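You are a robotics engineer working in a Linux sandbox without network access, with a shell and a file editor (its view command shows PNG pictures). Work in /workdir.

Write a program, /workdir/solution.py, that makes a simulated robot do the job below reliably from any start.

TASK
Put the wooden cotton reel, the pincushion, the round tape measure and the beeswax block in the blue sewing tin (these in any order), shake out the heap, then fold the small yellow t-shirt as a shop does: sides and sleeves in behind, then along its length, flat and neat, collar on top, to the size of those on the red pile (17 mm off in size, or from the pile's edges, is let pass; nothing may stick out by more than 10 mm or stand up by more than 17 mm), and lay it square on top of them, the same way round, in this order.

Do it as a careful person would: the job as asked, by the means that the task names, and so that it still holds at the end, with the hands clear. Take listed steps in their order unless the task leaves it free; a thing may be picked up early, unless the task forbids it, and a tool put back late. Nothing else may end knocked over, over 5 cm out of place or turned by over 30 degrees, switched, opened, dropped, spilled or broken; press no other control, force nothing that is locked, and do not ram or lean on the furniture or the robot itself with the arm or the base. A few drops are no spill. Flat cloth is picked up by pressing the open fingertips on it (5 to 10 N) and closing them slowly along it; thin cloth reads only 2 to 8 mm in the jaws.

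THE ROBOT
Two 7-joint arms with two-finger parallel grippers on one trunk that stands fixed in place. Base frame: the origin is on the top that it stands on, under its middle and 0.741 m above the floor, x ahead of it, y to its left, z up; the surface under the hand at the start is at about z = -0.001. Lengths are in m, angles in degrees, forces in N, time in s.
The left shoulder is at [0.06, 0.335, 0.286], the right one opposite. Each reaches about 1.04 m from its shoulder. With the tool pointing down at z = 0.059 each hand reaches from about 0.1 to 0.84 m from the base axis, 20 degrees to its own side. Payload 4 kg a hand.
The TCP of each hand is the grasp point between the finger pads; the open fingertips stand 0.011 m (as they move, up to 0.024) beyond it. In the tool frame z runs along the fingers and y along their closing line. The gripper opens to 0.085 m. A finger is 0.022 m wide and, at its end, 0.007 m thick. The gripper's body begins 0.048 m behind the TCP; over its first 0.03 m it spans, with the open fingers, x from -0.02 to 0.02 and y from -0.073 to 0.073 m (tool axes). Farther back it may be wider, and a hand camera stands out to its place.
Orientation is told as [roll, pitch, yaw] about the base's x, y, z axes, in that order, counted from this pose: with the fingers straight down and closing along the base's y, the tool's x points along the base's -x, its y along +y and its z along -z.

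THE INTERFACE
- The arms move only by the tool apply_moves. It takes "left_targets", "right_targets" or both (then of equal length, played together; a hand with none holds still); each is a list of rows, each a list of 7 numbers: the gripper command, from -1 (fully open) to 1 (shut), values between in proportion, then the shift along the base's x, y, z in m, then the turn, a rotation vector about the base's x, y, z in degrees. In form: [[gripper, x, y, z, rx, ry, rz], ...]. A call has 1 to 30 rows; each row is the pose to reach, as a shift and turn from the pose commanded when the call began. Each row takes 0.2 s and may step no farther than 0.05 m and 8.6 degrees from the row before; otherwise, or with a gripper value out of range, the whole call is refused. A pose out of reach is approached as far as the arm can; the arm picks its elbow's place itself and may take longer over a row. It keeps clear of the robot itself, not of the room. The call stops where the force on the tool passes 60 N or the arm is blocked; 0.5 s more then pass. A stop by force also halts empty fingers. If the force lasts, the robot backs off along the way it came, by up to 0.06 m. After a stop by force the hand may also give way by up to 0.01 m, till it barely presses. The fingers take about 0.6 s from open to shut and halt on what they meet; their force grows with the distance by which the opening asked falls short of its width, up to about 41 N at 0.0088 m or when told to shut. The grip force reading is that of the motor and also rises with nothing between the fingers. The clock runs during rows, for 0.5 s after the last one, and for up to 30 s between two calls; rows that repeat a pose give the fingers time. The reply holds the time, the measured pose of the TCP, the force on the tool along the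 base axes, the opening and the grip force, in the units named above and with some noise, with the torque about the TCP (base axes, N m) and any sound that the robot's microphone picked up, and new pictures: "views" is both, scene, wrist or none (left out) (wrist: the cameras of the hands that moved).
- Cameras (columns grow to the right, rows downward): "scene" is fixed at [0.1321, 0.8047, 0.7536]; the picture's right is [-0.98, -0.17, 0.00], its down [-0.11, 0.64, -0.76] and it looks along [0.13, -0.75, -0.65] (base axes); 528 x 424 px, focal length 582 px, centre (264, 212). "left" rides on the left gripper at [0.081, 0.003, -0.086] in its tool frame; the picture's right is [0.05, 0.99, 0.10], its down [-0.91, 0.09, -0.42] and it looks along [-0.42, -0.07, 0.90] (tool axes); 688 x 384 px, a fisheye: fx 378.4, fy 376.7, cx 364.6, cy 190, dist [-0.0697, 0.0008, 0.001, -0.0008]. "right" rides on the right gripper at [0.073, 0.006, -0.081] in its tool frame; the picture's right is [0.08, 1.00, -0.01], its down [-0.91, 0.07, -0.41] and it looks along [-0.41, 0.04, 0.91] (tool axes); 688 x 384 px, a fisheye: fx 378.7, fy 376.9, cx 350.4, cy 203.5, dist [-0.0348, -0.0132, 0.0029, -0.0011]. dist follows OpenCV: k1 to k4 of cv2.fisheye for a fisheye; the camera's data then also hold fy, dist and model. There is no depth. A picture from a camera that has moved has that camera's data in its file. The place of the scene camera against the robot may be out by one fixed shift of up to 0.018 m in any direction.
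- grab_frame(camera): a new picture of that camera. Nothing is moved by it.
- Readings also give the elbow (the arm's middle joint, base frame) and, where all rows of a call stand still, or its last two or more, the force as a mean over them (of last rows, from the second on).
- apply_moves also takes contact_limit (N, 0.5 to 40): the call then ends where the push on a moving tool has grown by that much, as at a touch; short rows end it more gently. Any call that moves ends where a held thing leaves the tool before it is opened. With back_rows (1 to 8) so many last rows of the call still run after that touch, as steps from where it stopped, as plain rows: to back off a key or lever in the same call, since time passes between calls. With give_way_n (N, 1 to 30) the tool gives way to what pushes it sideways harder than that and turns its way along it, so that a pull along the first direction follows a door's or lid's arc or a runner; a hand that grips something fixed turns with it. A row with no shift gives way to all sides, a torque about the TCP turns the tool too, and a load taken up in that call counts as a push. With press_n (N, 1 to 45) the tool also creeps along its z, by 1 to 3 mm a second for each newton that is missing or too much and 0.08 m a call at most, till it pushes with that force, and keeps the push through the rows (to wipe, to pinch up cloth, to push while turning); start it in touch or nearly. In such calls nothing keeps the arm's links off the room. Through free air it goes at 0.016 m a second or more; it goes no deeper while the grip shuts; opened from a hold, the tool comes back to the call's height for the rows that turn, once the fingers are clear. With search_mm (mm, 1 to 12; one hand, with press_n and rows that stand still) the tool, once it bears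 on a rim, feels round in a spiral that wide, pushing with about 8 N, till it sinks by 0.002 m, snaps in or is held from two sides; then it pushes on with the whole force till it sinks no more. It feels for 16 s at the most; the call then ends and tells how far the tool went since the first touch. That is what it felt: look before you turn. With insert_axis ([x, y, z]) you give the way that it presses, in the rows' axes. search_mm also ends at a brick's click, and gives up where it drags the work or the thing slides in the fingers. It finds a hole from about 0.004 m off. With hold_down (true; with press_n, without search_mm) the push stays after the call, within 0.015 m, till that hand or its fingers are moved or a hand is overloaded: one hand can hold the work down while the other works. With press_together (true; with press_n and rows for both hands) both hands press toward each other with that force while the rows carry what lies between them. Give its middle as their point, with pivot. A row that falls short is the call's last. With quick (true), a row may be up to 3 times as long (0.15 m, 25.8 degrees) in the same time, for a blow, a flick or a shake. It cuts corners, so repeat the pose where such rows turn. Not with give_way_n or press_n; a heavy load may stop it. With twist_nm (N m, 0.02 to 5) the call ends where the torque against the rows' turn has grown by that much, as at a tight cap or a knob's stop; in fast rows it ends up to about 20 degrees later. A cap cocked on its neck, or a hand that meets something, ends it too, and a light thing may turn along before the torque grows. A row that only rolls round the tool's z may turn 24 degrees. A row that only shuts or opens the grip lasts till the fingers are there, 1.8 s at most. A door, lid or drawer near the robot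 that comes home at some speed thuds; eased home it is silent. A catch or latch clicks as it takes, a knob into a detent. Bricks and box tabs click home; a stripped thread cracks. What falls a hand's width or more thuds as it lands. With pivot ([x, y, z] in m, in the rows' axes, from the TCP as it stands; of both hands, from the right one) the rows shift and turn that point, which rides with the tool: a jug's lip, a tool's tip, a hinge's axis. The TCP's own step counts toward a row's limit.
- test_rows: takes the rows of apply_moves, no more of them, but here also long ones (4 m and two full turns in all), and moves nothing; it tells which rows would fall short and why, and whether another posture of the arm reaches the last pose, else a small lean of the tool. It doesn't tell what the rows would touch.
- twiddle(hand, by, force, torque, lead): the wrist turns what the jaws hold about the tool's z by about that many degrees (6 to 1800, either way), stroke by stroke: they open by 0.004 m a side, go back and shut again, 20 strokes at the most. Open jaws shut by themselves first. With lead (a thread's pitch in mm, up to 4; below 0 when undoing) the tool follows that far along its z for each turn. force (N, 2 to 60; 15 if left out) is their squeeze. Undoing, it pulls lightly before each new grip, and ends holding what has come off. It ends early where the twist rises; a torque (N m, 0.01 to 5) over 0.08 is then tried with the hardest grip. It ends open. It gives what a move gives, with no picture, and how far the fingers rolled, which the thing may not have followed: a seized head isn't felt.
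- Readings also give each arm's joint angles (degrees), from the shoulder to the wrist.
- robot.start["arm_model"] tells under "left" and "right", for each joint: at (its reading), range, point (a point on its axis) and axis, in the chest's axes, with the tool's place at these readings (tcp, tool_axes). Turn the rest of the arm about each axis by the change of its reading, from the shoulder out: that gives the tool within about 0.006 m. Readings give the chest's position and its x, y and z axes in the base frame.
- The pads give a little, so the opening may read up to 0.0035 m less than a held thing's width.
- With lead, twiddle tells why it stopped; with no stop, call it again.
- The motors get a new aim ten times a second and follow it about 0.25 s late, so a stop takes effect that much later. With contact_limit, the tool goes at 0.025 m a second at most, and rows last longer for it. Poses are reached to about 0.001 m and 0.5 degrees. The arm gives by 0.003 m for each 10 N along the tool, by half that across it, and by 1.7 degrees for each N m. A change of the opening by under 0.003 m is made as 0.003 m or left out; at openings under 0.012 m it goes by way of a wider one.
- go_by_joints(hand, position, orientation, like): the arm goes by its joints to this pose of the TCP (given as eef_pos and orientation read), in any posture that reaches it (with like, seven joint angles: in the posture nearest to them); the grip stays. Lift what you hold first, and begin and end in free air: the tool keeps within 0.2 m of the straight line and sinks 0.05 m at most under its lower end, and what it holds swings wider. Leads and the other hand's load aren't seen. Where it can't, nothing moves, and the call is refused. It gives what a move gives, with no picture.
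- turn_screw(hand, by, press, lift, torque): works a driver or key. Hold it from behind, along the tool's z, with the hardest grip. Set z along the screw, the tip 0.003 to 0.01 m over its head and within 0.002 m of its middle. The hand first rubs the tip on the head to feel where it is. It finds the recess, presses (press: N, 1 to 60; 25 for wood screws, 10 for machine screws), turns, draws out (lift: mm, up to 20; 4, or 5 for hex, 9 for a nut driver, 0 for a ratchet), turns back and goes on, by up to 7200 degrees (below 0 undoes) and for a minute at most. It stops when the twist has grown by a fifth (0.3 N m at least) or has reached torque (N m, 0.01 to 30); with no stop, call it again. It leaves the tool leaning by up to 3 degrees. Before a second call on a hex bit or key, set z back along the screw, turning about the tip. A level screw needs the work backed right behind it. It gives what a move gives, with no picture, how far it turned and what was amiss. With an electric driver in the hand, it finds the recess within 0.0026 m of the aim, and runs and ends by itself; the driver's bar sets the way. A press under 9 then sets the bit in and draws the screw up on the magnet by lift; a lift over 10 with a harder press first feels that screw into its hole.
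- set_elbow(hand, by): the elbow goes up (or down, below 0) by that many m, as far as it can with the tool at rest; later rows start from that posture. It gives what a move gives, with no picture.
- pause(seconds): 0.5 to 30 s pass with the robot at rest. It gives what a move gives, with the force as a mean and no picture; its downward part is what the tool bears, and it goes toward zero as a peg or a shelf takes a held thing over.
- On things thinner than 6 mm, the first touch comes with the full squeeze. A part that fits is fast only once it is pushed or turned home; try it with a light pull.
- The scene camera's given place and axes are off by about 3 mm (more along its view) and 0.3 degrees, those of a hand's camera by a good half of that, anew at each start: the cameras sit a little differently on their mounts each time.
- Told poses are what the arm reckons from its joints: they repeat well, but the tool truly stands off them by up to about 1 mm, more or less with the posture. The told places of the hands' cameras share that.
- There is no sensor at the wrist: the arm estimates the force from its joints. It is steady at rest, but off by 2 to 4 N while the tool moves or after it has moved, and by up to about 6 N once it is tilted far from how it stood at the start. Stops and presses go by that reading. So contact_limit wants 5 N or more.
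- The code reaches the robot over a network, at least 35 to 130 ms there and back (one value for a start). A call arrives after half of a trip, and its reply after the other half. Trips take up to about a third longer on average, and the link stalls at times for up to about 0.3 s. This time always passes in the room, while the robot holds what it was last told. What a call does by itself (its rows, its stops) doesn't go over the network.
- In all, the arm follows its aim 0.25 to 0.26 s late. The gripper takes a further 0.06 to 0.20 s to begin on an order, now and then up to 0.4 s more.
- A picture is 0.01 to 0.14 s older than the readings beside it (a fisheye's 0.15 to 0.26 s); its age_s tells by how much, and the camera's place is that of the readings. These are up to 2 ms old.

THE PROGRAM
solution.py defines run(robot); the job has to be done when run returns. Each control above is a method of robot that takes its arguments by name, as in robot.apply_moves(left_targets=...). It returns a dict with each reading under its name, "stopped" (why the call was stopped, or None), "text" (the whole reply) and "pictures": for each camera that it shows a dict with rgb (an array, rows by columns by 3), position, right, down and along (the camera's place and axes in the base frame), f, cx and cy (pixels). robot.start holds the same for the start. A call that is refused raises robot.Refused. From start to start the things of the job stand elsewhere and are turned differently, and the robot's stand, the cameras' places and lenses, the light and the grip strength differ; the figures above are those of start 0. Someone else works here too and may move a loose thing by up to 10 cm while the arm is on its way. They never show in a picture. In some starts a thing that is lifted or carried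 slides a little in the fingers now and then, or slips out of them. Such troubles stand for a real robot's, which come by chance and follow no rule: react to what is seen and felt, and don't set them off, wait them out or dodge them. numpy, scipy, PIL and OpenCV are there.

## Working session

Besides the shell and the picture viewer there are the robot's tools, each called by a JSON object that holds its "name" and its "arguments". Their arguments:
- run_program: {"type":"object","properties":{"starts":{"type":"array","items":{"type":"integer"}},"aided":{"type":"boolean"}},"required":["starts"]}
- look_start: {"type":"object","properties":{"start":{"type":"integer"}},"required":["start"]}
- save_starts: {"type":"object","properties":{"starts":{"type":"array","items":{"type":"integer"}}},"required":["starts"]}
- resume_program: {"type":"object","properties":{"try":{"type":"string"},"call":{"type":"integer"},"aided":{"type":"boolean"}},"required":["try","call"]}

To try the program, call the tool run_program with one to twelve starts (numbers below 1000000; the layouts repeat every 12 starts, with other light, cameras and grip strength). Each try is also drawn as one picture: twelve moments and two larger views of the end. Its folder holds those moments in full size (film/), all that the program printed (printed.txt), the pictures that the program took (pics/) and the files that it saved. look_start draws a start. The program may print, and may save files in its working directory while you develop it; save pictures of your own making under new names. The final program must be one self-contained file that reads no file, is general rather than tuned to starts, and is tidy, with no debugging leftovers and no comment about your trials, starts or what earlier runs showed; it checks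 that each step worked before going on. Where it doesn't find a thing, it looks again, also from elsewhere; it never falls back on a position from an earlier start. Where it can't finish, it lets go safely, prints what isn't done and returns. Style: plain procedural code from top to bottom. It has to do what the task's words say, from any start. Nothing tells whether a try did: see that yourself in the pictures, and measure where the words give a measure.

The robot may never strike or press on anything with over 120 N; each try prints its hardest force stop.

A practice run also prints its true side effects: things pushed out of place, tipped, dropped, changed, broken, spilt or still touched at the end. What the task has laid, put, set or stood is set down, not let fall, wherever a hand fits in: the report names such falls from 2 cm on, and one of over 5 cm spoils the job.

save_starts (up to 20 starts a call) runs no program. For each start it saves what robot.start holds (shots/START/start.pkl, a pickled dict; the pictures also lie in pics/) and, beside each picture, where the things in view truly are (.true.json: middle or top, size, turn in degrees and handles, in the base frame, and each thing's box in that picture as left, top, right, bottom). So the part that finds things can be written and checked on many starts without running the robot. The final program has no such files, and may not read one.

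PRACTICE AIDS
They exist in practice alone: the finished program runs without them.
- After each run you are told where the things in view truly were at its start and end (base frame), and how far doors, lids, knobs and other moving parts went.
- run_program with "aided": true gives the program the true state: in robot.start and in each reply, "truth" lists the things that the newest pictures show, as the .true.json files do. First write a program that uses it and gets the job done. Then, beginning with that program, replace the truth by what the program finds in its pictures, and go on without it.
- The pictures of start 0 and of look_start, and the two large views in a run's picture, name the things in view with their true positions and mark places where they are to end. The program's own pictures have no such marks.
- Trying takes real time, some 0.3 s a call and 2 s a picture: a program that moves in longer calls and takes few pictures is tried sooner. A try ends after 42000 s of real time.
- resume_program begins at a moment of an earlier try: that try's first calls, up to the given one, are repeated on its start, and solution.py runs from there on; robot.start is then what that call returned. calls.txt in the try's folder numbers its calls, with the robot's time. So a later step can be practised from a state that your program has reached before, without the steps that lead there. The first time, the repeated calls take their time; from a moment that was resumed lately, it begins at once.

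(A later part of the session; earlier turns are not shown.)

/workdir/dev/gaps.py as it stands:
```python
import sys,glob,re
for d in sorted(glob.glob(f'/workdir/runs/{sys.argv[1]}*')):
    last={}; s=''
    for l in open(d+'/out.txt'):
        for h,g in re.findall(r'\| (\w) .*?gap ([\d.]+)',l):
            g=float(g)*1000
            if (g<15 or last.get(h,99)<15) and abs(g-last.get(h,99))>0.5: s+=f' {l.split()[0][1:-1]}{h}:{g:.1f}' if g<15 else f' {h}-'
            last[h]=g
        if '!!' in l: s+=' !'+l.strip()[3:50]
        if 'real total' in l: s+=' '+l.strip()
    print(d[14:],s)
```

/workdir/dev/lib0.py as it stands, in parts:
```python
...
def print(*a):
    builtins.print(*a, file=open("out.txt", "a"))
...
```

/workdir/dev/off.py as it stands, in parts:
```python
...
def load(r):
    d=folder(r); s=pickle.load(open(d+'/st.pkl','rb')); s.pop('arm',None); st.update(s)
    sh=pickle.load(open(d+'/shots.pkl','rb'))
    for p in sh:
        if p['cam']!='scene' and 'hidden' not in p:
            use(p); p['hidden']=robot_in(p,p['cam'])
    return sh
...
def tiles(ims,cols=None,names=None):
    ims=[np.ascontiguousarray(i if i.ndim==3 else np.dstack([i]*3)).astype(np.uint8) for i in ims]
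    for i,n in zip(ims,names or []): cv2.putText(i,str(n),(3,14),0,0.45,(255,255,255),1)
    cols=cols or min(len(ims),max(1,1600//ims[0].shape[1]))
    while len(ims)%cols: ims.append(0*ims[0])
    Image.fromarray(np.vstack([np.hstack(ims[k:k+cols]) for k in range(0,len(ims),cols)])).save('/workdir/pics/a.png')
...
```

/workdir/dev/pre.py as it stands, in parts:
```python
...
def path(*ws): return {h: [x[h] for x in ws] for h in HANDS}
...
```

{"name": "run_program", "arguments": {"starts": [8,20,32,44,56,68,80,92], "aided": true}}

```text
start 8: the program ran to its end; ended at 363 s after 129 calls; force stops 0; side effects: none; picture: runs/018_start8/film.png
truly, at the start (base frame, m): wooden cotton reel middle [0.518, -0.006, 0.032], turned -38.0 degrees; blue sewing tin inside top [0.421, -0.092, 0.015], turned 76.0 degrees; pincushion middle [0.519, 0.073, 0.031], turned 48.0 degrees; round tape measure middle [0.454, 0.085, 0.02], turned 134.0 degrees; beeswax block middle [0.406, 0.021, 0.021], turned -32.0 degrees; small yellow t-shirt middle [0.178, -0.023, 0.032], its own corners (two of the hem, then the upper outer ends) [[0.179, -0.104, 0.001], [0.174, -0.031, 0.001], [0.283, 0.022, 0.001], [0.098, -0.076, 0.001]], the middle of its top edge [0.205, 0.061, 0.006], 21% lying open; blue sewing tin middle [0.421, -0.092, 0.029], turned 76.0 degrees; mending board middle [0.451, -0.027, 0.006], turned -110.0 degrees; folded red t-shirt middle [0.273, 0.348, 0.031], turned -115.0 degrees; folded red t-shirt middle [0.271, 0.339, 0.01], turned -117.0 degrees; dark willow basket middle [0.268, -0.4, 0.038], turned -14.0 degrees
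truly, at the end (base frame, m): wooden cotton reel middle [0.634, 0.285, 0.025], turned -40.0 degrees; blue sewing tin inside top [0.679, 0.309, 0.004], turned 76.0 degrees; pincushion middle [0.701, 0.273, 0.024], turned 105.0 degrees; round tape measure middle [0.716, 0.331, 0.013], turned 131.0 degrees; beeswax block middle [0.649, 0.346, 0.014], turned -104.0 degrees; small yellow t-shirt middle [0.294, 0.336, 0.058], its own corners (two of the hem, then the upper outer ends) [[0.353, 0.32, 0.043], [0.328, 0.279, 0.045], [0.36, 0.248, 0.029], [0.404, 0.379, 0.031]], the middle of its top edge [0.373, 0.316, 0.043], 25% lying open; folded red t-shirt middle [0.273, 0.348, 0.031], turned -115.0 degrees; mending board middle [0.451, -0.027, 0.006], turned -110.0 degrees; folded red t-shirt middle [0.271, 0.339, 0.01], turned -117.0 degrees; dark willow basket middle [0.268, -0.4, 0.038], turned -14.0 degrees

start 20: the program ran to its end; ended at 337 s after 129 calls; force stops 0; side effects: none; picture: runs/018_start20/film.png
truly, at the start (base frame, m): wooden cotton reel middle [0.518, -0.006, 0.027], turned -38.0 degrees; blue sewing tin inside top [0.421, -0.092, 0.01], turned 76.0 degrees; pincushion middle [0.519, 0.073, 0.026], turned 48.0 degrees; round tape measure middle [0.454, 0.085, 0.015], turned 134.0 degrees; beeswax block middle [0.406, 0.021, 0.016], turned -32.0 degrees; small yellow t-shirt middle [0.178, -0.023, 0.027], its own corners (two of the hem, then the upper outer ends) [[0.179, -0.104, -0.004], [0.174, -0.031, -0.004], [0.283, 0.022, -0.004], [0.098, -0.076, -0.004]], the middle of its top edge [0.205, 0.061, 0.0], 21% lying open; blue sewing tin middle [0.421, -0.092, 0.023], turned 76.0 degrees; mending board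 middle [0.451, -0.027, 0.0], turned -110.0 degrees; folded red t-shirt middle [0.273, 0.348, 0.026], turned -115.0 degrees; dark willow basket middle [0.268, -0.4, 0.032], turned -14.0 degrees; folded red t-shirt middle [0.271, 0.339, 0.005], turned -117.0 degrees
truly, at the end (base frame, m): wooden cotton reel middle [0.636, 0.286, 0.02], turned -41.0 degrees; blue sewing tin inside top [0.68, 0.309, -0.001], turned 76.0 degrees; pincushion middle [0.703, 0.273, 0.019], turned 105.0 degrees; round tape measure middle [0.717, 0.333, 0.008], turned 131.0 degrees; beeswax block middle [0.651, 0.347, 0.009], turned -104.0 degrees; small yellow t-shirt middle [0.263, 0.343, 0.052], its own corners (two of the hem, then the upper outer ends) [[0.357, 0.321, 0.053], [0.311, 0.277, 0.045], [0.285, 0.336, 0.06], [0.271, 0.405, 0.052]], the middle of its top edge [0.355, 0.292, 0.03], 25% lying open; mending board middle [0.451, -0.027, 0.0], turned -110.0 degrees; folded red t-shirt middle [0.26, 0.365, 0.026], turned -121.0 degrees; folded red t-shirt middle [0.268, 0.343, 0.005], turned -118.0 degrees; dark willow basket middle [0.268, -0.4, 0.032], turned -14.0 degrees

start 32: the program ran to its end; ended at 364 s after 130 calls; force stops 0; side effects: none; picture: runs/018_start32/film.png
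truly, at the start (base frame, m): wooden cotton reel middle [0.518, -0.006, 0.028], turned -38.0 degrees; blue sewing tin inside top [0.421, -0.092, 0.011], turned 76.0 degrees; pincushion middle [0.519, 0.073, 0.027], turned 48.0 degrees; round tape measure middle [0.454, 0.085, 0.016], turned 134.0 degrees; beeswax block middle [0.406, 0.021, 0.017], turned -32.0 degrees; small yellow t-shirt middle [0.178, -0.023, 0.028], its own corners (two of the hem, then the upper outer ends) [[0.179, -0.104, -0.002], [0.174, -0.031, -0.002], [0.283, 0.022, -0.003], [0.098, -0.076, -0.003]], the middle of its top edge [0.205, 0.061, 0.002], 21% lying open; blue sewing tin middle [0.421, -0.092, 0.025], turned 76.0 degrees; folded red t-shirt middle [0.273, 0.348, 0.027], turned -115.0 degrees; folded red t-shirt middle [0.271, 0.339, 0.006], turned -117.0 degrees; mending board middle [0.451, -0.027, 0.002], turned -110.0 degrees
truly, at the end (base frame, m): wooden cotton reel middle [0.639, 0.276, 0.021], turned -38.0 degrees; blue sewing tin inside top [0.677, 0.301, 0.0], turned 77.0 degrees; pincushion middle [0.708, 0.265, 0.02], turned 97.0 degrees; round tape measure middle [0.721, 0.321, 0.009], turned 131.0 degrees; beeswax block middle [0.647, 0.339, 0.01], turned -103.0 degrees; small yellow t-shirt middle [0.283, 0.337, 0.057], its own corners (two of the hem, then the upper outer ends) [[0.4, 0.351, 0.037], [0.314, 0.23, 0.042], [0.338, 0.326, 0.043], [0.311, 0.289, 0.053]], the middle of its top edge [0.372, 0.298, 0.039], 25% lying open; folded red t-shirt middle [0.273, 0.348, 0.027], turned -115.0 degrees; folded red t-shirt middle [0.271, 0.339, 0.006], turned -117.0 degrees

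start 44: the program ran to its end; ended at 313 s after 115 calls; force stops 0; side effects: mended tee is still touched; picture: runs/018_start44/film.png
truly, at the start (base frame, m): wooden cotton reel middle [0.518, -0.006, 0.032], turned -38.0 degrees; blue sewing tin inside top [0.421, -0.092, 0.015], turned 75.0 degrees; pincushion middle [0.52, 0.073, 0.031], turned 48.0 degrees; round tape measure middle [0.454, 0.085, 0.02], turned 134.0 degrees; beeswax block middle [0.406, 0.021, 0.021], turned -32.0 degrees; small yellow t-shirt middle [0.178, -0.023, 0.031], its own corners (two of the hem, then the upper outer ends) [[0.179, -0.104, 0.001], [0.174, -0.031, 0.001], [0.283, 0.022, 0.001], [0.098, -0.076, 0.001]], the middle of its top edge [0.205, 0.061, 0.005], 21% lying open; blue sewing tin middle [0.421, -0.092, 0.028], turned 75.0 degrees; mending board middle [0.451, -0.027, 0.005], turned -110.0 degrees; folded red t-shirt middle [0.273, 0.348, 0.031], turned -115.0 degrees; folded red t-shirt middle [0.271, 0.338, 0.01], turned -117.0 degrees; dark willow basket middle [0.268, -0.4, 0.037], turned -14.0 degrees
truly, at the end (base frame, m): wooden cotton reel middle [0.636, 0.284, 0.025], turned -32.0 degrees; blue sewing tin inside top [0.679, 0.307, 0.004], turned 76.0 degrees; pincushion middle [0.703, 0.269, 0.024], turned 104.0 degrees; round tape measure middle [0.716, 0.33, 0.013], turned 141.0 degrees; beeswax block middle [0.65, 0.346, 0.014], turned -104.0 degrees; small yellow t-shirt middle [0.349, -0.002, 0.027], its own corners (two of the hem, then the upper outer ends) [[0.221, -0.033, 0.012], [0.26, 0.052, 0.018], [0.355, 0.071, 0.02], [0.364, 0.015, 0.036]], the middle of its top edge [0.278, 0.01, 0.081], 28% lying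 open; mending board middle [0.451, -0.027, 0.005], turned -110.0 degrees; folded red t-shirt middle [0.273, 0.348, 0.031], turned -115.0 degrees; folded red t-shirt middle [0.271, 0.338, 0.01], turned -117.0 degrees; dark willow basket middle [0.268, -0.4, 0.037], turned -14.0 degrees

start 56: the program ran to its end; ended at 333 s after 130 calls; force stops 0; side effects: none; picture: runs/018_start56/film.png
truly, at the start (base frame, m): wooden cotton reel middle [0.518, -0.006, 0.024], turned -38.0 degrees; blue sewing tin inside top [0.421, -0.092, 0.007], turned 76.0 degrees; pincushion middle [0.519, 0.073, 0.023], turned 48.0 degrees; round tape measure middle [0.454, 0.085, 0.012], turned 134.0 degrees; beeswax block middle [0.406, 0.021, 0.013], turned -32.0 degrees; small yellow t-shirt middle [0.178, -0.023, 0.023], its own corners (two of the hem, then the upper outer ends) [[0.179, -0.104, -0.007], [0.174, -0.031, -0.007], [0.283, 0.022, -0.007], [0.098, -0.076, -0.007]], the middle of its top edge [0.205, 0.061, -0.003], 21% lying open; blue sewing tin middle [0.421, -0.092, 0.02], turned 76.0 degrees; folded red t-shirt middle [0.273, 0.348, 0.023], turned -115.0 degrees; folded red t-shirt middle [0.271, 0.339, 0.002], turned -117.0 degrees; mending board middle [0.451, -0.027, -0.003], turned -110.0 degrees; dark willow basket middle [0.268, -0.4, 0.029], turned -14.0 degrees
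truly, at the end (base frame, m): wooden cotton reel middle [0.636, 0.286, 0.017], turned -41.0 degrees; blue sewing tin inside top [0.679, 0.309, -0.004], turned 76.0 degrees; pincushion middle [0.703, 0.274, 0.016], turned 105.0 degrees; round tape measure middle [0.717, 0.332, 0.005], turned 130.0 degrees; beeswax block middle [0.65, 0.346, 0.006], turned -103.0 degrees; small yellow t-shirt middle [0.282, 0.337, 0.051], its own corners (two of the hem, then the upper outer ends) [[0.388, 0.403, 0.031], [0.275, 0.311, 0.035], [0.337, 0.242, -0.002], [0.286, 0.291, 0.058]], the middle of its top edge [0.342, 0.328, 0.035], 26% lying open; mending board middle [0.451, -0.027, -0.003], turned -110.0 degrees; folded red t-shirt middle [0.259, 0.366, 0.023], turned -124.0 degrees; folded red t-shirt middle [0.267, 0.343, 0.002], turned -118.0 degrees; blue shorts middle [0.458, 0.633, 0.044], its own corners (two of the hem, then the upper outer ends) [[0.519, 0.644, 0.013], [0.424, 0.701, 0.013], [0.426, 0.729, 0.037], [0.55, 0.674, 0.016]], the middle of its top edge [0.399, 0.696, 0.057], 20% lying open; wicker basket middle [0.449, 0.638, 0.029], turned -41.0 degrees; dark willow basket middle [0.268, -0.4, 0.029], turned -14.0 degrees

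start 68: the program ran to its end; ended at 344 s after 132 calls; force stops 0; side effects: none; picture: runs/018_start68/film.png
truly, at the start (base frame, m): wooden cotton reel middle [0.518, -0.006, 0.027], turned -38.0 degrees; blue sewing tin inside top [0.421, -0.092, 0.01], turned 76.0 degrees; pincushion middle [0.519, 0.073, 0.026], turned 48.0 degrees; round tape measure middle [0.454, 0.085, 0.015], turned 134.0 degrees; beeswax block middle [0.406, 0.021, 0.016], turned -32.0 degrees; small yellow t-shirt middle [0.178, -0.023, 0.026], its own corners (two of the hem, then the upper outer ends) [[0.179, -0.104, -0.004], [0.174, -0.031, -0.004], [0.283, 0.022, -0.004], [0.098, -0.076, -0.004]], the middle of its top edge [0.205, 0.061, 0.0], 21% lying open; blue sewing tin middle [0.421, -0.092, 0.023], turned 76.0 degrees; mending board middle [0.451, -0.027, 0.0], turned -110.0 degrees; folded red t-shirt middle [0.273, 0.348, 0.026], turned -115.0 degrees; dark willow basket middle [0.268, -0.4, 0.032], turned -14.0 degrees; folded red t-shirt middle [0.271, 0.339, 0.005], turned -117.0 degrees
truly, at the end (base frame, m): wooden cotton reel middle [0.636, 0.286, 0.02], turned -41.0 degrees; blue sewing tin inside top [0.68, 0.309, -0.001], turned 76.0 degrees; pincushion middle [0.704, 0.274, 0.019], turned 105.0 degrees; round tape measure middle [0.716, 0.332, 0.008], turned 131.0 degrees; beeswax block middle [0.649, 0.347, 0.009], turned -103.0 degrees; small yellow t-shirt middle [0.262, 0.346, 0.054], its own corners (two of the hem, then the upper outer ends) [[0.339, 0.325, 0.042], [0.309, 0.29, 0.045], [0.272, 0.292, 0.049], [0.264, 0.303, 0.063]], the middle of its top edge [0.344, 0.3, 0.038], 25% lying open; folded red t-shirt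 middle [0.273, 0.348, 0.026], turned -115.0 degrees; folded red t-shirt middle [0.271, 0.339, 0.005], turned -117.0 degrees; mending board middle [0.451, -0.027, 0.0], turned -110.0 degrees; dark willow basket middle [0.268, -0.4, 0.032], turned -14.0 degrees

start 80: the program ran to its end; ended at 288 s after 110 calls; force stops 0; side effects: none; picture: runs/018_start80/film.png
truly, at the start (base frame, m): wooden cotton reel middle [0.518, -0.006, 0.023], turned -38.0 degrees; blue sewing tin inside top [0.421, -0.092, 0.006], turned 76.0 degrees; pincushion middle [0.519, 0.073, 0.022], turned 48.0 degrees; round tape measure middle [0.454, 0.085, 0.011], turned 134.0 degrees; beeswax block middle [0.406, 0.021, 0.012], turned -32.0 degrees; small yellow t-shirt middle [0.178, -0.023, 0.023], its own corners (two of the hem, then the upper outer ends) [[0.179, -0.104, -0.007], [0.174, -0.031, -0.007], [0.283, 0.022, -0.008], [0.098, -0.076, -0.008]], the middle of its top edge [0.205, 0.061, -0.003], 21% lying open; blue sewing tin middle [0.421, -0.092, 0.02], turned 76.0 degrees; mending board middle [0.451, -0.027, -0.003], turned -110.0 degrees; folded red t-shirt middle [0.273, 0.348, 0.023], turned -115.0 degrees; folded red t-shirt middle [0.271, 0.339, 0.001], turned -117.0 degrees; dark willow basket middle [0.268, -0.4, 0.029], turned -14.0 degrees
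truly, at the end (base frame, m): wooden cotton reel middle [0.637, 0.285, 0.016], turned -41.0 degrees; blue sewing tin inside top [0.68, 0.309, -0.005], turned 76.0 degrees; pincushion middle [0.703, 0.274, 0.015], turned 105.0 degrees; round tape measure middle [0.717, 0.333, 0.004], turned 131.0 degrees; beeswax block middle [0.651, 0.348, 0.005], turned -104.0 degrees; small yellow t-shirt middle [0.468, -0.017, 0.005], its own corners (two of the hem, then the upper outer ends) [[0.256, 0.023, 0.009], [0.281, 0.092, 0.014], [0.548, -0.065, 0.025], [0.57, -0.029, 0.013]], the middle of its top edge [0.654, -0.079, -0.007], 55% lying open; mending board middle [0.451, -0.027, -0.003], turned -110.0 degrees

start 92: the program ran to its end; ended at 362 s after 129 calls; force stops 0; side effects: none; picture: runs/018_start92/film.png
truly, at the start (base frame, m): wooden cotton reel middle [0.518, -0.006, 0.029], turned -38.0 degrees; blue sewing tin inside top [0.421, -0.092, 0.012], turned 76.0 degrees; pincushion middle [0.519, 0.073, 0.028], turned 48.0 degrees; round tape measure middle [0.454, 0.085, 0.017], turned 134.0 degrees; beeswax block middle [0.406, 0.021, 0.018], turned -32.0 degrees; small yellow t-shirt middle [0.178, -0.023, 0.029], its own corners (two of the hem, then the upper outer ends) [[0.179, -0.104, -0.001], [0.174, -0.031, -0.001], [0.283, 0.022, -0.002], [0.098, -0.076, -0.002]], the middle of its top edge [0.205, 0.061, 0.003], 21% lying open; blue sewing tin middle [0.421, -0.092, 0.026], turned 76.0 degrees; mending board middle [0.451, -0.027, 0.003], turned -110.0 degrees; folded red t-shirt middle [0.273, 0.348, 0.029], turned -115.0 degrees; folded red t-shirt middle [0.271, 0.339, 0.007], turned -117.0 degrees;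 dark willow basket middle [0.268, -0.4, 0.035], turned -14.0 degrees
truly, at the end (base frame, m): wooden cotton reel middle [0.637, 0.285, 0.022], turned -41.0 degrees; blue sewing tin inside top [0.68, 0.308, 0.001], turned 76.0 degrees; pincushion middle [0.704, 0.273, 0.021], turned 104.0 degrees; round tape measure middle [0.716, 0.331, 0.01], turned 131.0 degrees; beeswax block middle [0.651, 0.346, 0.011], turned -103.0 degrees; small yellow t-shirt middle [0.267, 0.341, 0.056], its own corners (two of the hem, then the upper outer ends) [[0.371, 0.308, 0.052], [0.337, 0.267, 0.052], [0.289, 0.315, 0.054], [0.237, 0.393, 0.067]], the middle of its top edge [0.368, 0.3, 0.07], 25% lying open; mending board middle [0.451, -0.027, 0.003], turned -110.0 degrees; folded red t-shirt middle [0.273, 0.348, 0.029], turned -115.0 degrees; folded red t-shirt middle [0.271, 0.339, 0.007], turned -117.0 degrees; dark willow basket middle [0.268, -0.4, 0.035], turned -14.0 degrees; blue shorts middle [0.458, 0.633, 0.049], its own corners (two of the hem, then the upper outer ends) [[0.519, 0.644, 0.019], [0.424, 0.701, 0.019], [0.426, 0.729, 0.043], [0.55, 0.674, 0.022]], the middle of its top edge [0.399, 0.696, 0.063], 20% lying open; wicker basket middle [0.449, 0.638, 0.035], turned -41.0 degrees
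```

```bash
cd /workdir && python3 dev/gaps.py 018 | sed 's/^\(018_start[0-9]*\).*\( 5[0-9][lr]:[^ ]* [lr]-\)/\1/' | cut -c1-300; python3 dev/st.py 0.27 0.75 c8 018.{8,20,32,44,56,68,80,92}:1 018.{8,20,32,44,56,68,80,92}:2 >/dev/null; python3 dev/st.py 0.27 0.75 c8 $(for k in 7 8 10 11 12; do for s in 8 20 32 44 56 68 80 92; do echo 018.$s:$k; done; done)
```

```text
018_start20 58l:2.6 67r:4.0 l- r- 78l:2.0 78r:2.3 l- r- 88l:2.6 88r:3.3 l- r- 98l:3.3 98r:5.6 99r:3.3 l- r- 109l:3.3 109r:0.0 r- 112r:2.3 l- r- 119l:5.0 120l:4.3 l- real total 1574
018_start32  48l:2.9 !stopped in row 1 (left hand): the force on the  l- 57l:2.9 64r:3.6 l- r- 77l:2.9 77r:3.2 l- r- 91l:3.6 91r:2.0 92l:2.3 l- r- 101l:2.9 101r:2.9 l- r- 111l:3.6 111r:4.0 l- r- 119l:6.4 120l:4.0 l- real total 1527
018_start44  48l:2.9 l- 58l:2.9 67r:3.5 l- r- 79l:2.4 79r:2.4 l- r- 93l:2.4 93r:2.0 l- r- 103l:2.9 103r:2.4 l- r- 114l:2.9 114r:1.1 115r:0.0 !stopped in row 20 (right hand): the held thing  real total 1197
018_start56 61l:2.7 70r:3.4 l- r- 81l:3.0 81r:2.3 l- r- 93l:2.3 93r:2.7 l- r- 102l:2.3 102r:3.4 l- r- 112l:3.0 112r:3.0 l- r- 119l:6.8 120l:3.4 l- real total 1499
018_start68  49l:2.7 l- 58l:3.2 67r:7.6 68r:4.1 l- r- 78l:2.4 78r:2.7 l- r- 91l:2.7 91r:2.4 l- r- 102l:2.7 102r:2.7 l- r- 112l:4.9 112r:1.9 113l:4.3 l- r- 121l:6.5 122l:5.1 l- real total 1551
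018_start8  48l:3.1 l- 57l:2.9 66r:3.6 l- r- 77l:2.3 77r:2.3 l- r- 89l:2.3 89r:2.1 l- r- 99l:2.9 99r:3.9 100l:2.3 l- r- 108l:3.1 108r:0.0 r- 111r:3.6 112r:2.1 l- r- 118l:3.6 l- real total 1587
018_start80  48l:2.9 l- 57l:2.9 66r:4.4 67l:2.3 l- r- 80l:3.2 80r:2.3 l- r- 92l:2.3 92r:2.0 l- r- 103l:2.9 103r:2.3 l- r- real total 1088
018_start92  48l:2.9 l- 57l:2.9 66r:7.2 67r:4.0 l- r- 79l:2.3 79r:4.0 80r:2.3 l- r- 91l:2.3 91r:3.2 l- r- 101l:2.3 101r:5.2 102r:3.6 l- r- 113l:3.6 113r:2.0 l- r- 121l:5.9 122l:3.6 l- real total 1522
```

View /workdir/pics/a.png

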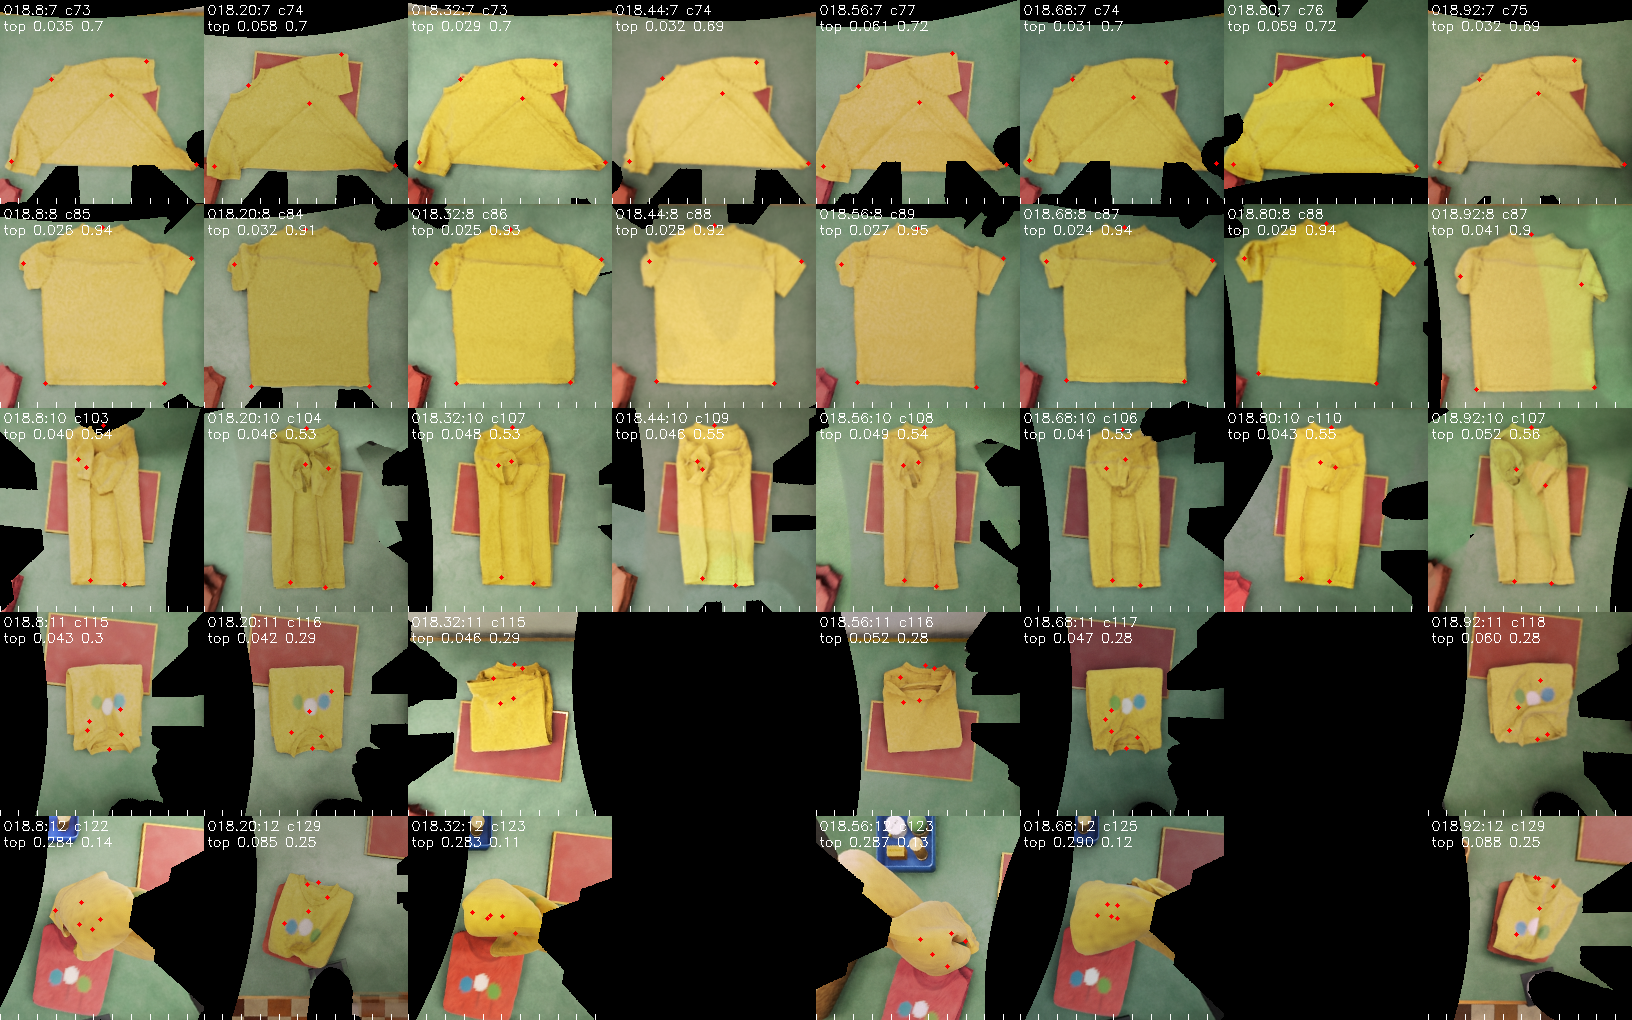

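```bash
cd /workdir && python3 dev/st.py 0.18 1.5 c6 018.{8,20,32,56,68,92}:11 018.{8,20,32,56,68,92}:-1; tail -12 runs/018_start80/out.txt | cut -c1-200; grep -B2 -A1 '!!' runs/018_start32/out.txt | cut -c1-220; python3 - <<'E'
from PIL import Image
import numpy as np,pickle
a=Image.open('/workdir/pics/a.png'); W=a.size[0]//6
exec(open('/workdir/dev/off.py').read())
row=[]
for s in (8,20,32,56,68,92):
    fs=sorted(glob.glob(f'/workdir/runs/018_start{s}/film/*'))
    if s==8: print([os.path.basename(f) for f in fs], Image.open(fs[-1]).size, Image.open(f'/workdir/runs/018_start{s}/film.png').size)
E
```

```text
    turn_over([(out_of(frame, (x, y), 0.003), x - line) for x, y in zip(xs, ys)], frame[2], 0.004, 0.015, gap)
    ~~~~~~~~~^^^^^^^^^^^^^^^^^^^^^^^^^^^^^^^^^^^^^^^^^^^^^^^^^^^^^^^^^^^^^^^^^^^^^^^^^^^^^^^^^^^^^^^^^^^^^^^^^
  File "solution.py", line 848, in turn_over
    then = pinch(cheapest(choices))
  File "solution.py", line 728, in pinch
    begin(best)
    ~~~~~^^^^^^
  File "solution.py", line 425, in begin
    raise Failed('the arms do not reach')
<run_path>.Failed: the arms do not reach

real total 1088
[49] apply 9s t 133.7 +5.6 | l [0.599 0.329 0.036] lean 0 gap 0.0032 F [-0.1, -0.5, -1.8] q [-1, 46, -2, 86, 2, 48, -78]
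[50] apply 2s t 135.2 +1.5 | l [0.598 0.329 0.026] lean 0 gap 0.0029 F [-0.6, 1.4, 1.3] q [-1, 47, -2, 86, 2, 47, -78]
    !! stopped in row 1 (left hand): the force on the tool changed by as much as was asked; the commanded pose now lies on the row's line, as far along as the tool got
[51] apply 1s t 136.2 +1.0 | l [0.598 0.329 0.025] lean 0 gap 0.02 F [-0.5, 1.6, 0.6] q [-1, 47, -2, 86, 2, 47, -78]
['00_0s.png', '01_24s.png', '02_57s.png', '03_86s.png', '04_105s.png', '05_127s.png', '06_155s.png', '07_187s.png', '08_223s.png', '09_268s.png', '10_316s.png', '11_363s.png'] (640, 400) (1280, 1000)
```

View /workdir/pics/a.png

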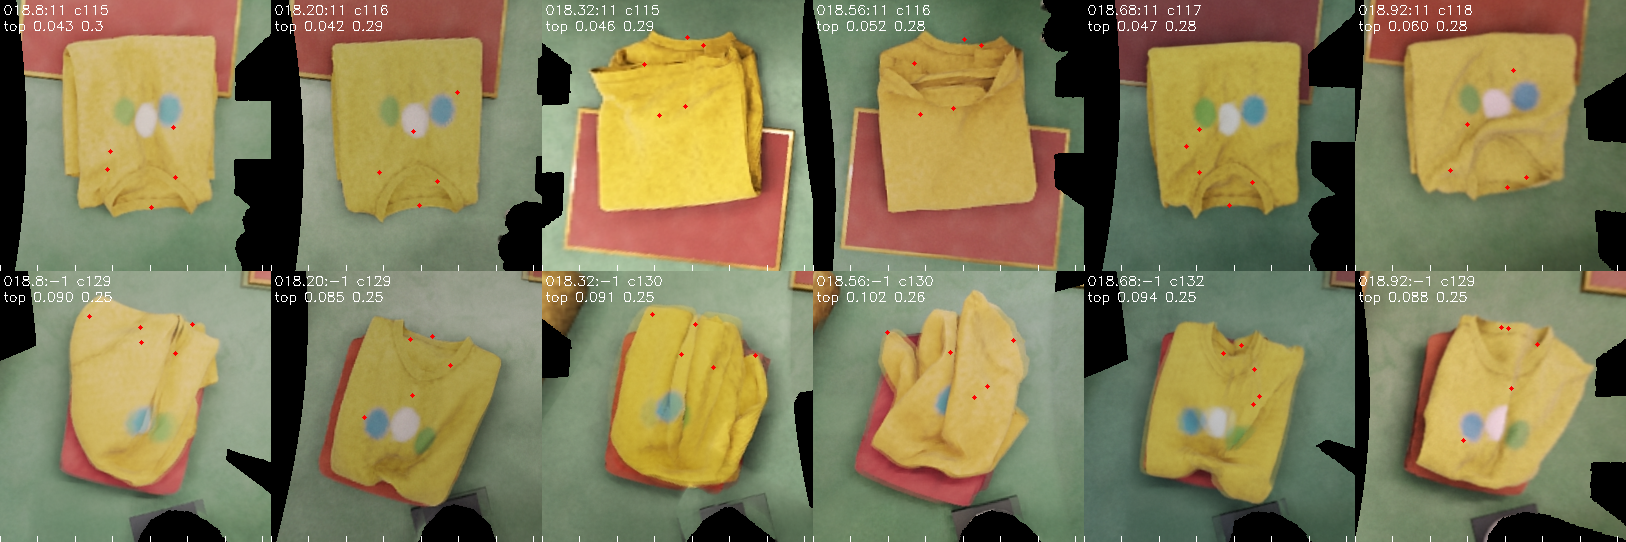

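```bash
cd /workdir && cat dev/maps.py && python3 dev/maps.py; python3 -c "
from PIL import Image; print(Image.open('/workdir/pics/a.png').size)"
```

```text
import pickle,numpy as np,cv2
from PIL import Image
L=pickle.load(open('/workdir/dev/layouts.pkl','rb'))
S=340
def canvas(i):
    a,B,u,v,T=L[i]
    im=np.full((int(0.9*S),int(1.5*S),3),255,np.uint8)
    px=lambda p:(int((1.47-(np.array(p[:2])-B)@u)*S),int((0.02+(np.array(p[:2])-B)@v)*S))
    cv2.rectangle(im,(int(.02*S),int(.02*S)),(int(1.47*S),int(.82*S)),(0,120,0),1)
    for k,t in T.items():
        if 'size' in t and 'centre' in t and t['foot_top_z'][0]<0.1 and t['foot_top_z'][0]>-0.1:
            y=np.radians(t['yaw']); e=np.array([np.cos(y),np.sin(y)]); f=np.array([-e[1],e[0]]); c=np.array(t['centre'][:2])
            col=(220,0,0) if 'red' in k else (0,0,255) if 'tin' in k else (120,80,0)
            cv2.polylines(im,[np.array([px(c+e*sx*t['size'][0]/2+f*sy*t['size'][1]/2) for sx,sy in((1,1),(1,-1),(-1,-1),(-1,1))])],True,col,1)
        if 'own_corners' in t:
            cv2.polylines(im,[np.array([px(p) for p in t['corners']])],True,(220,180,0),2)
            for n,p in enumerate(t['own_corners']): cv2.putText(im,str(n),(px(p)[0]-4,px(p)[1]+4),0,0.4,(0,0,0),1)
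    for p,r in (((.06,.33),.05),((.06,-.33),.05),((0,0),.055)): cv2.circle(im,px(p),int(r*S),(90,90,90),-1)
    cv2.line(im,px((.06,0)),px((-.12,0)),(0,0,0),8)
    cv2.putText(im,f'L{i}',(12,28),0,0.6,(0,0,0),2)
    return im,px
def sheet(ims,cols=3):
    while len(ims)%cols: ims.append(ims[0]*0)
    Image.fromarray(np.vstack([np.hstack(ims[k:k+cols]) for k in range(0,len(ims),cols)])).save('/workdir/pics/a.png')
if __name__=='__main__': sheet([canvas(i)[0] for i in range(12)])
(1530, 1224)
```

View /workdir/pics/a.png

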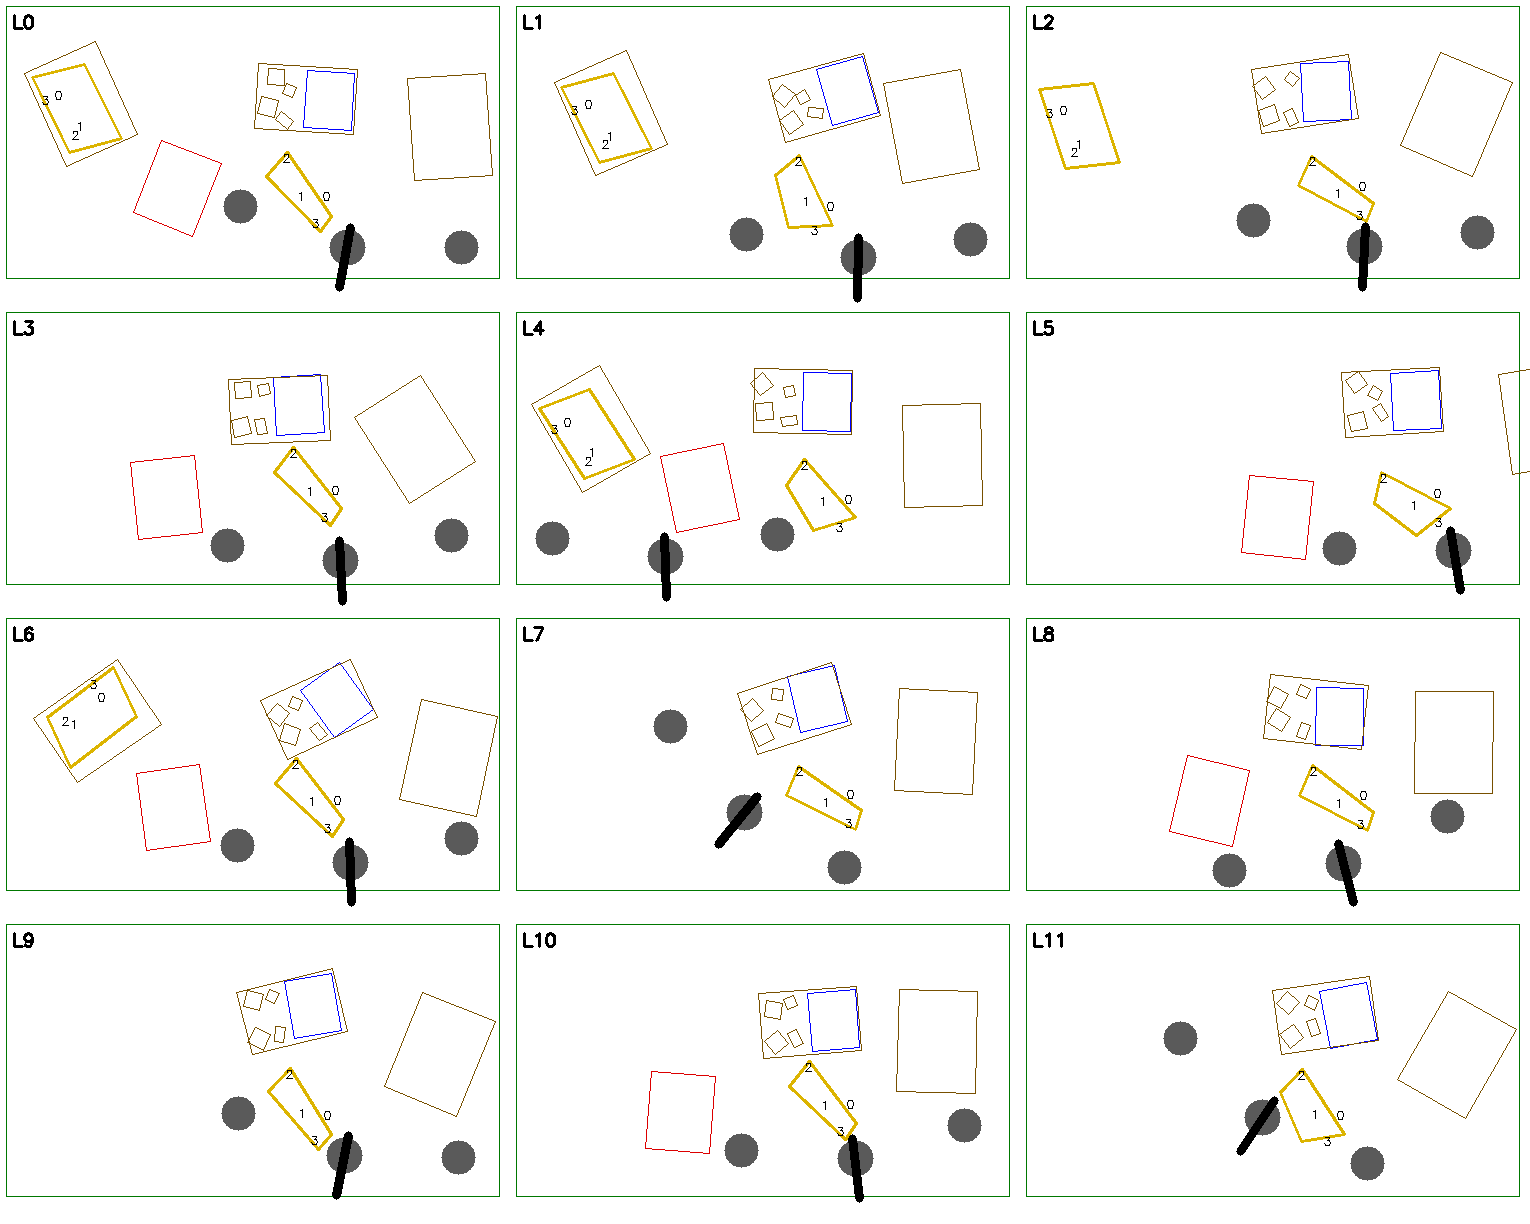

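```bash
cd /workdir && python3 - <<'E'
exec(open('/workdir/dev/off.py').read())
ims=[];names=[]
for s in (8,68,20,92):
    sh=load(f'018.{s}')
    k=[i for i,p in enumerate(sh) if p['cam']=='scene'][-1]
    ims.append(cv2.resize(sh[k]['rgb'],(400,321))); names.append(s)
for s in (8,68,20,92):
    im=np.array(Image.open(f'/workdir/runs/018_start{s}/film.png').convert('RGB'))
    ims.append(cv2.resize(im[600:,70:570],(400,321))); names.append(s)
tiles(ims,4,names)
E
grep -E '^\[1(1[7-9]|2[0-9])\]' runs/018_start68/out.txt | cut -c1-170
```

```text
[117] snap#15 left  top 0.042 open 0.28 own [[0.228, -0.029, 0.004], [0.258, 0.037, 0.003], [0.295, 0.045, 0.006], [0.314, 0.023, 0.018]] neck [0.206, 0.008, -0.004]
[118] go_by 2s t 310.4 +2.3 | r [ 0.06  -0.06   0.165] lean 0 gap 0.0251 F [0.2, -1.3, -1.4] q [84, 5, -6, 126, 1, 49, -151]
[119] go_by 7s t 320.1 +9.7 | l [ 0.404 -0.029  0.14 ] lean 0 gap 0.0251 F [-2.3, 0.2, -1.5] q [45, 33, -2, 88, 1, 58, 55]
[120] apply 4s t 321.3 +1.2 | l [ 0.404 -0.03   0.018] lean 0 gap 0.0656 F [0.5, -0.5, -0.6] q [46, 44, -1, 95, 1, 41, 54]
[121] apply 32s t 323.9 +2.6 | l [ 0.376 -0.025  0.011] lean 1 gap 0.0065 F [1.1, -0.7, 7.9] q [47, 42, -1, 101, 2, 36, 52]
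[122] apply 95s t 330.8 +6.9 | l [0.372 0.213 0.261] lean 1 gap 0.0051 F [-0.3, -0.7, -2.8] q [35, 5, 17, 106, -2, 69, -40]
[123] apply 26s t 332.7 +1.9 | l [0.406 0.287 0.262] lean 1 gap 0.0051 F [-0.3, -0.6, -2.1] q [33, 7, 30, 104, -4, 70, -66]
[124] snap#16 scene 
[125] snap#17 left  top 0.285 open 0.12 own [[0.395, 0.304, 0.09], [0.382, 0.269, 0.09], [0.374, 0.252, 0.127], [0.408, 0.246, 0.174]] neck [0.417, 0.269, 0.074]
[126] apply 52s t 336.4 +3.7 | l [0.209 0.377 0.05 ] lean 25 gap 0.0051 F [-2.0, 0.3, -0.5] q [12, 32, 32, 135, -14, 44, -33]
[127] apply 17s t 337.6 +1.2 | l [0.209 0.377 0.049] lean 25 gap 0.0251 F [-3.1, 0.0, 0.5] q [12, 32, 32, 135, -15, 43, -33]
[128] apply 12s t 339.0 +1.4 | l [0.21  0.377 0.169] lean 25 gap 0.0251 F [-0.9, 0.2, -2.7] q [21, 12, 38, 127, -2, 68, -46]
[129] go_by 2s t 341.5 +2.5 | l [0.271 0.368 0.306] lean 5 gap 0.0251 F [-1.0, 1.7, -2.1] q [-15, -17, 0, 116, -3, 76, -62]
```

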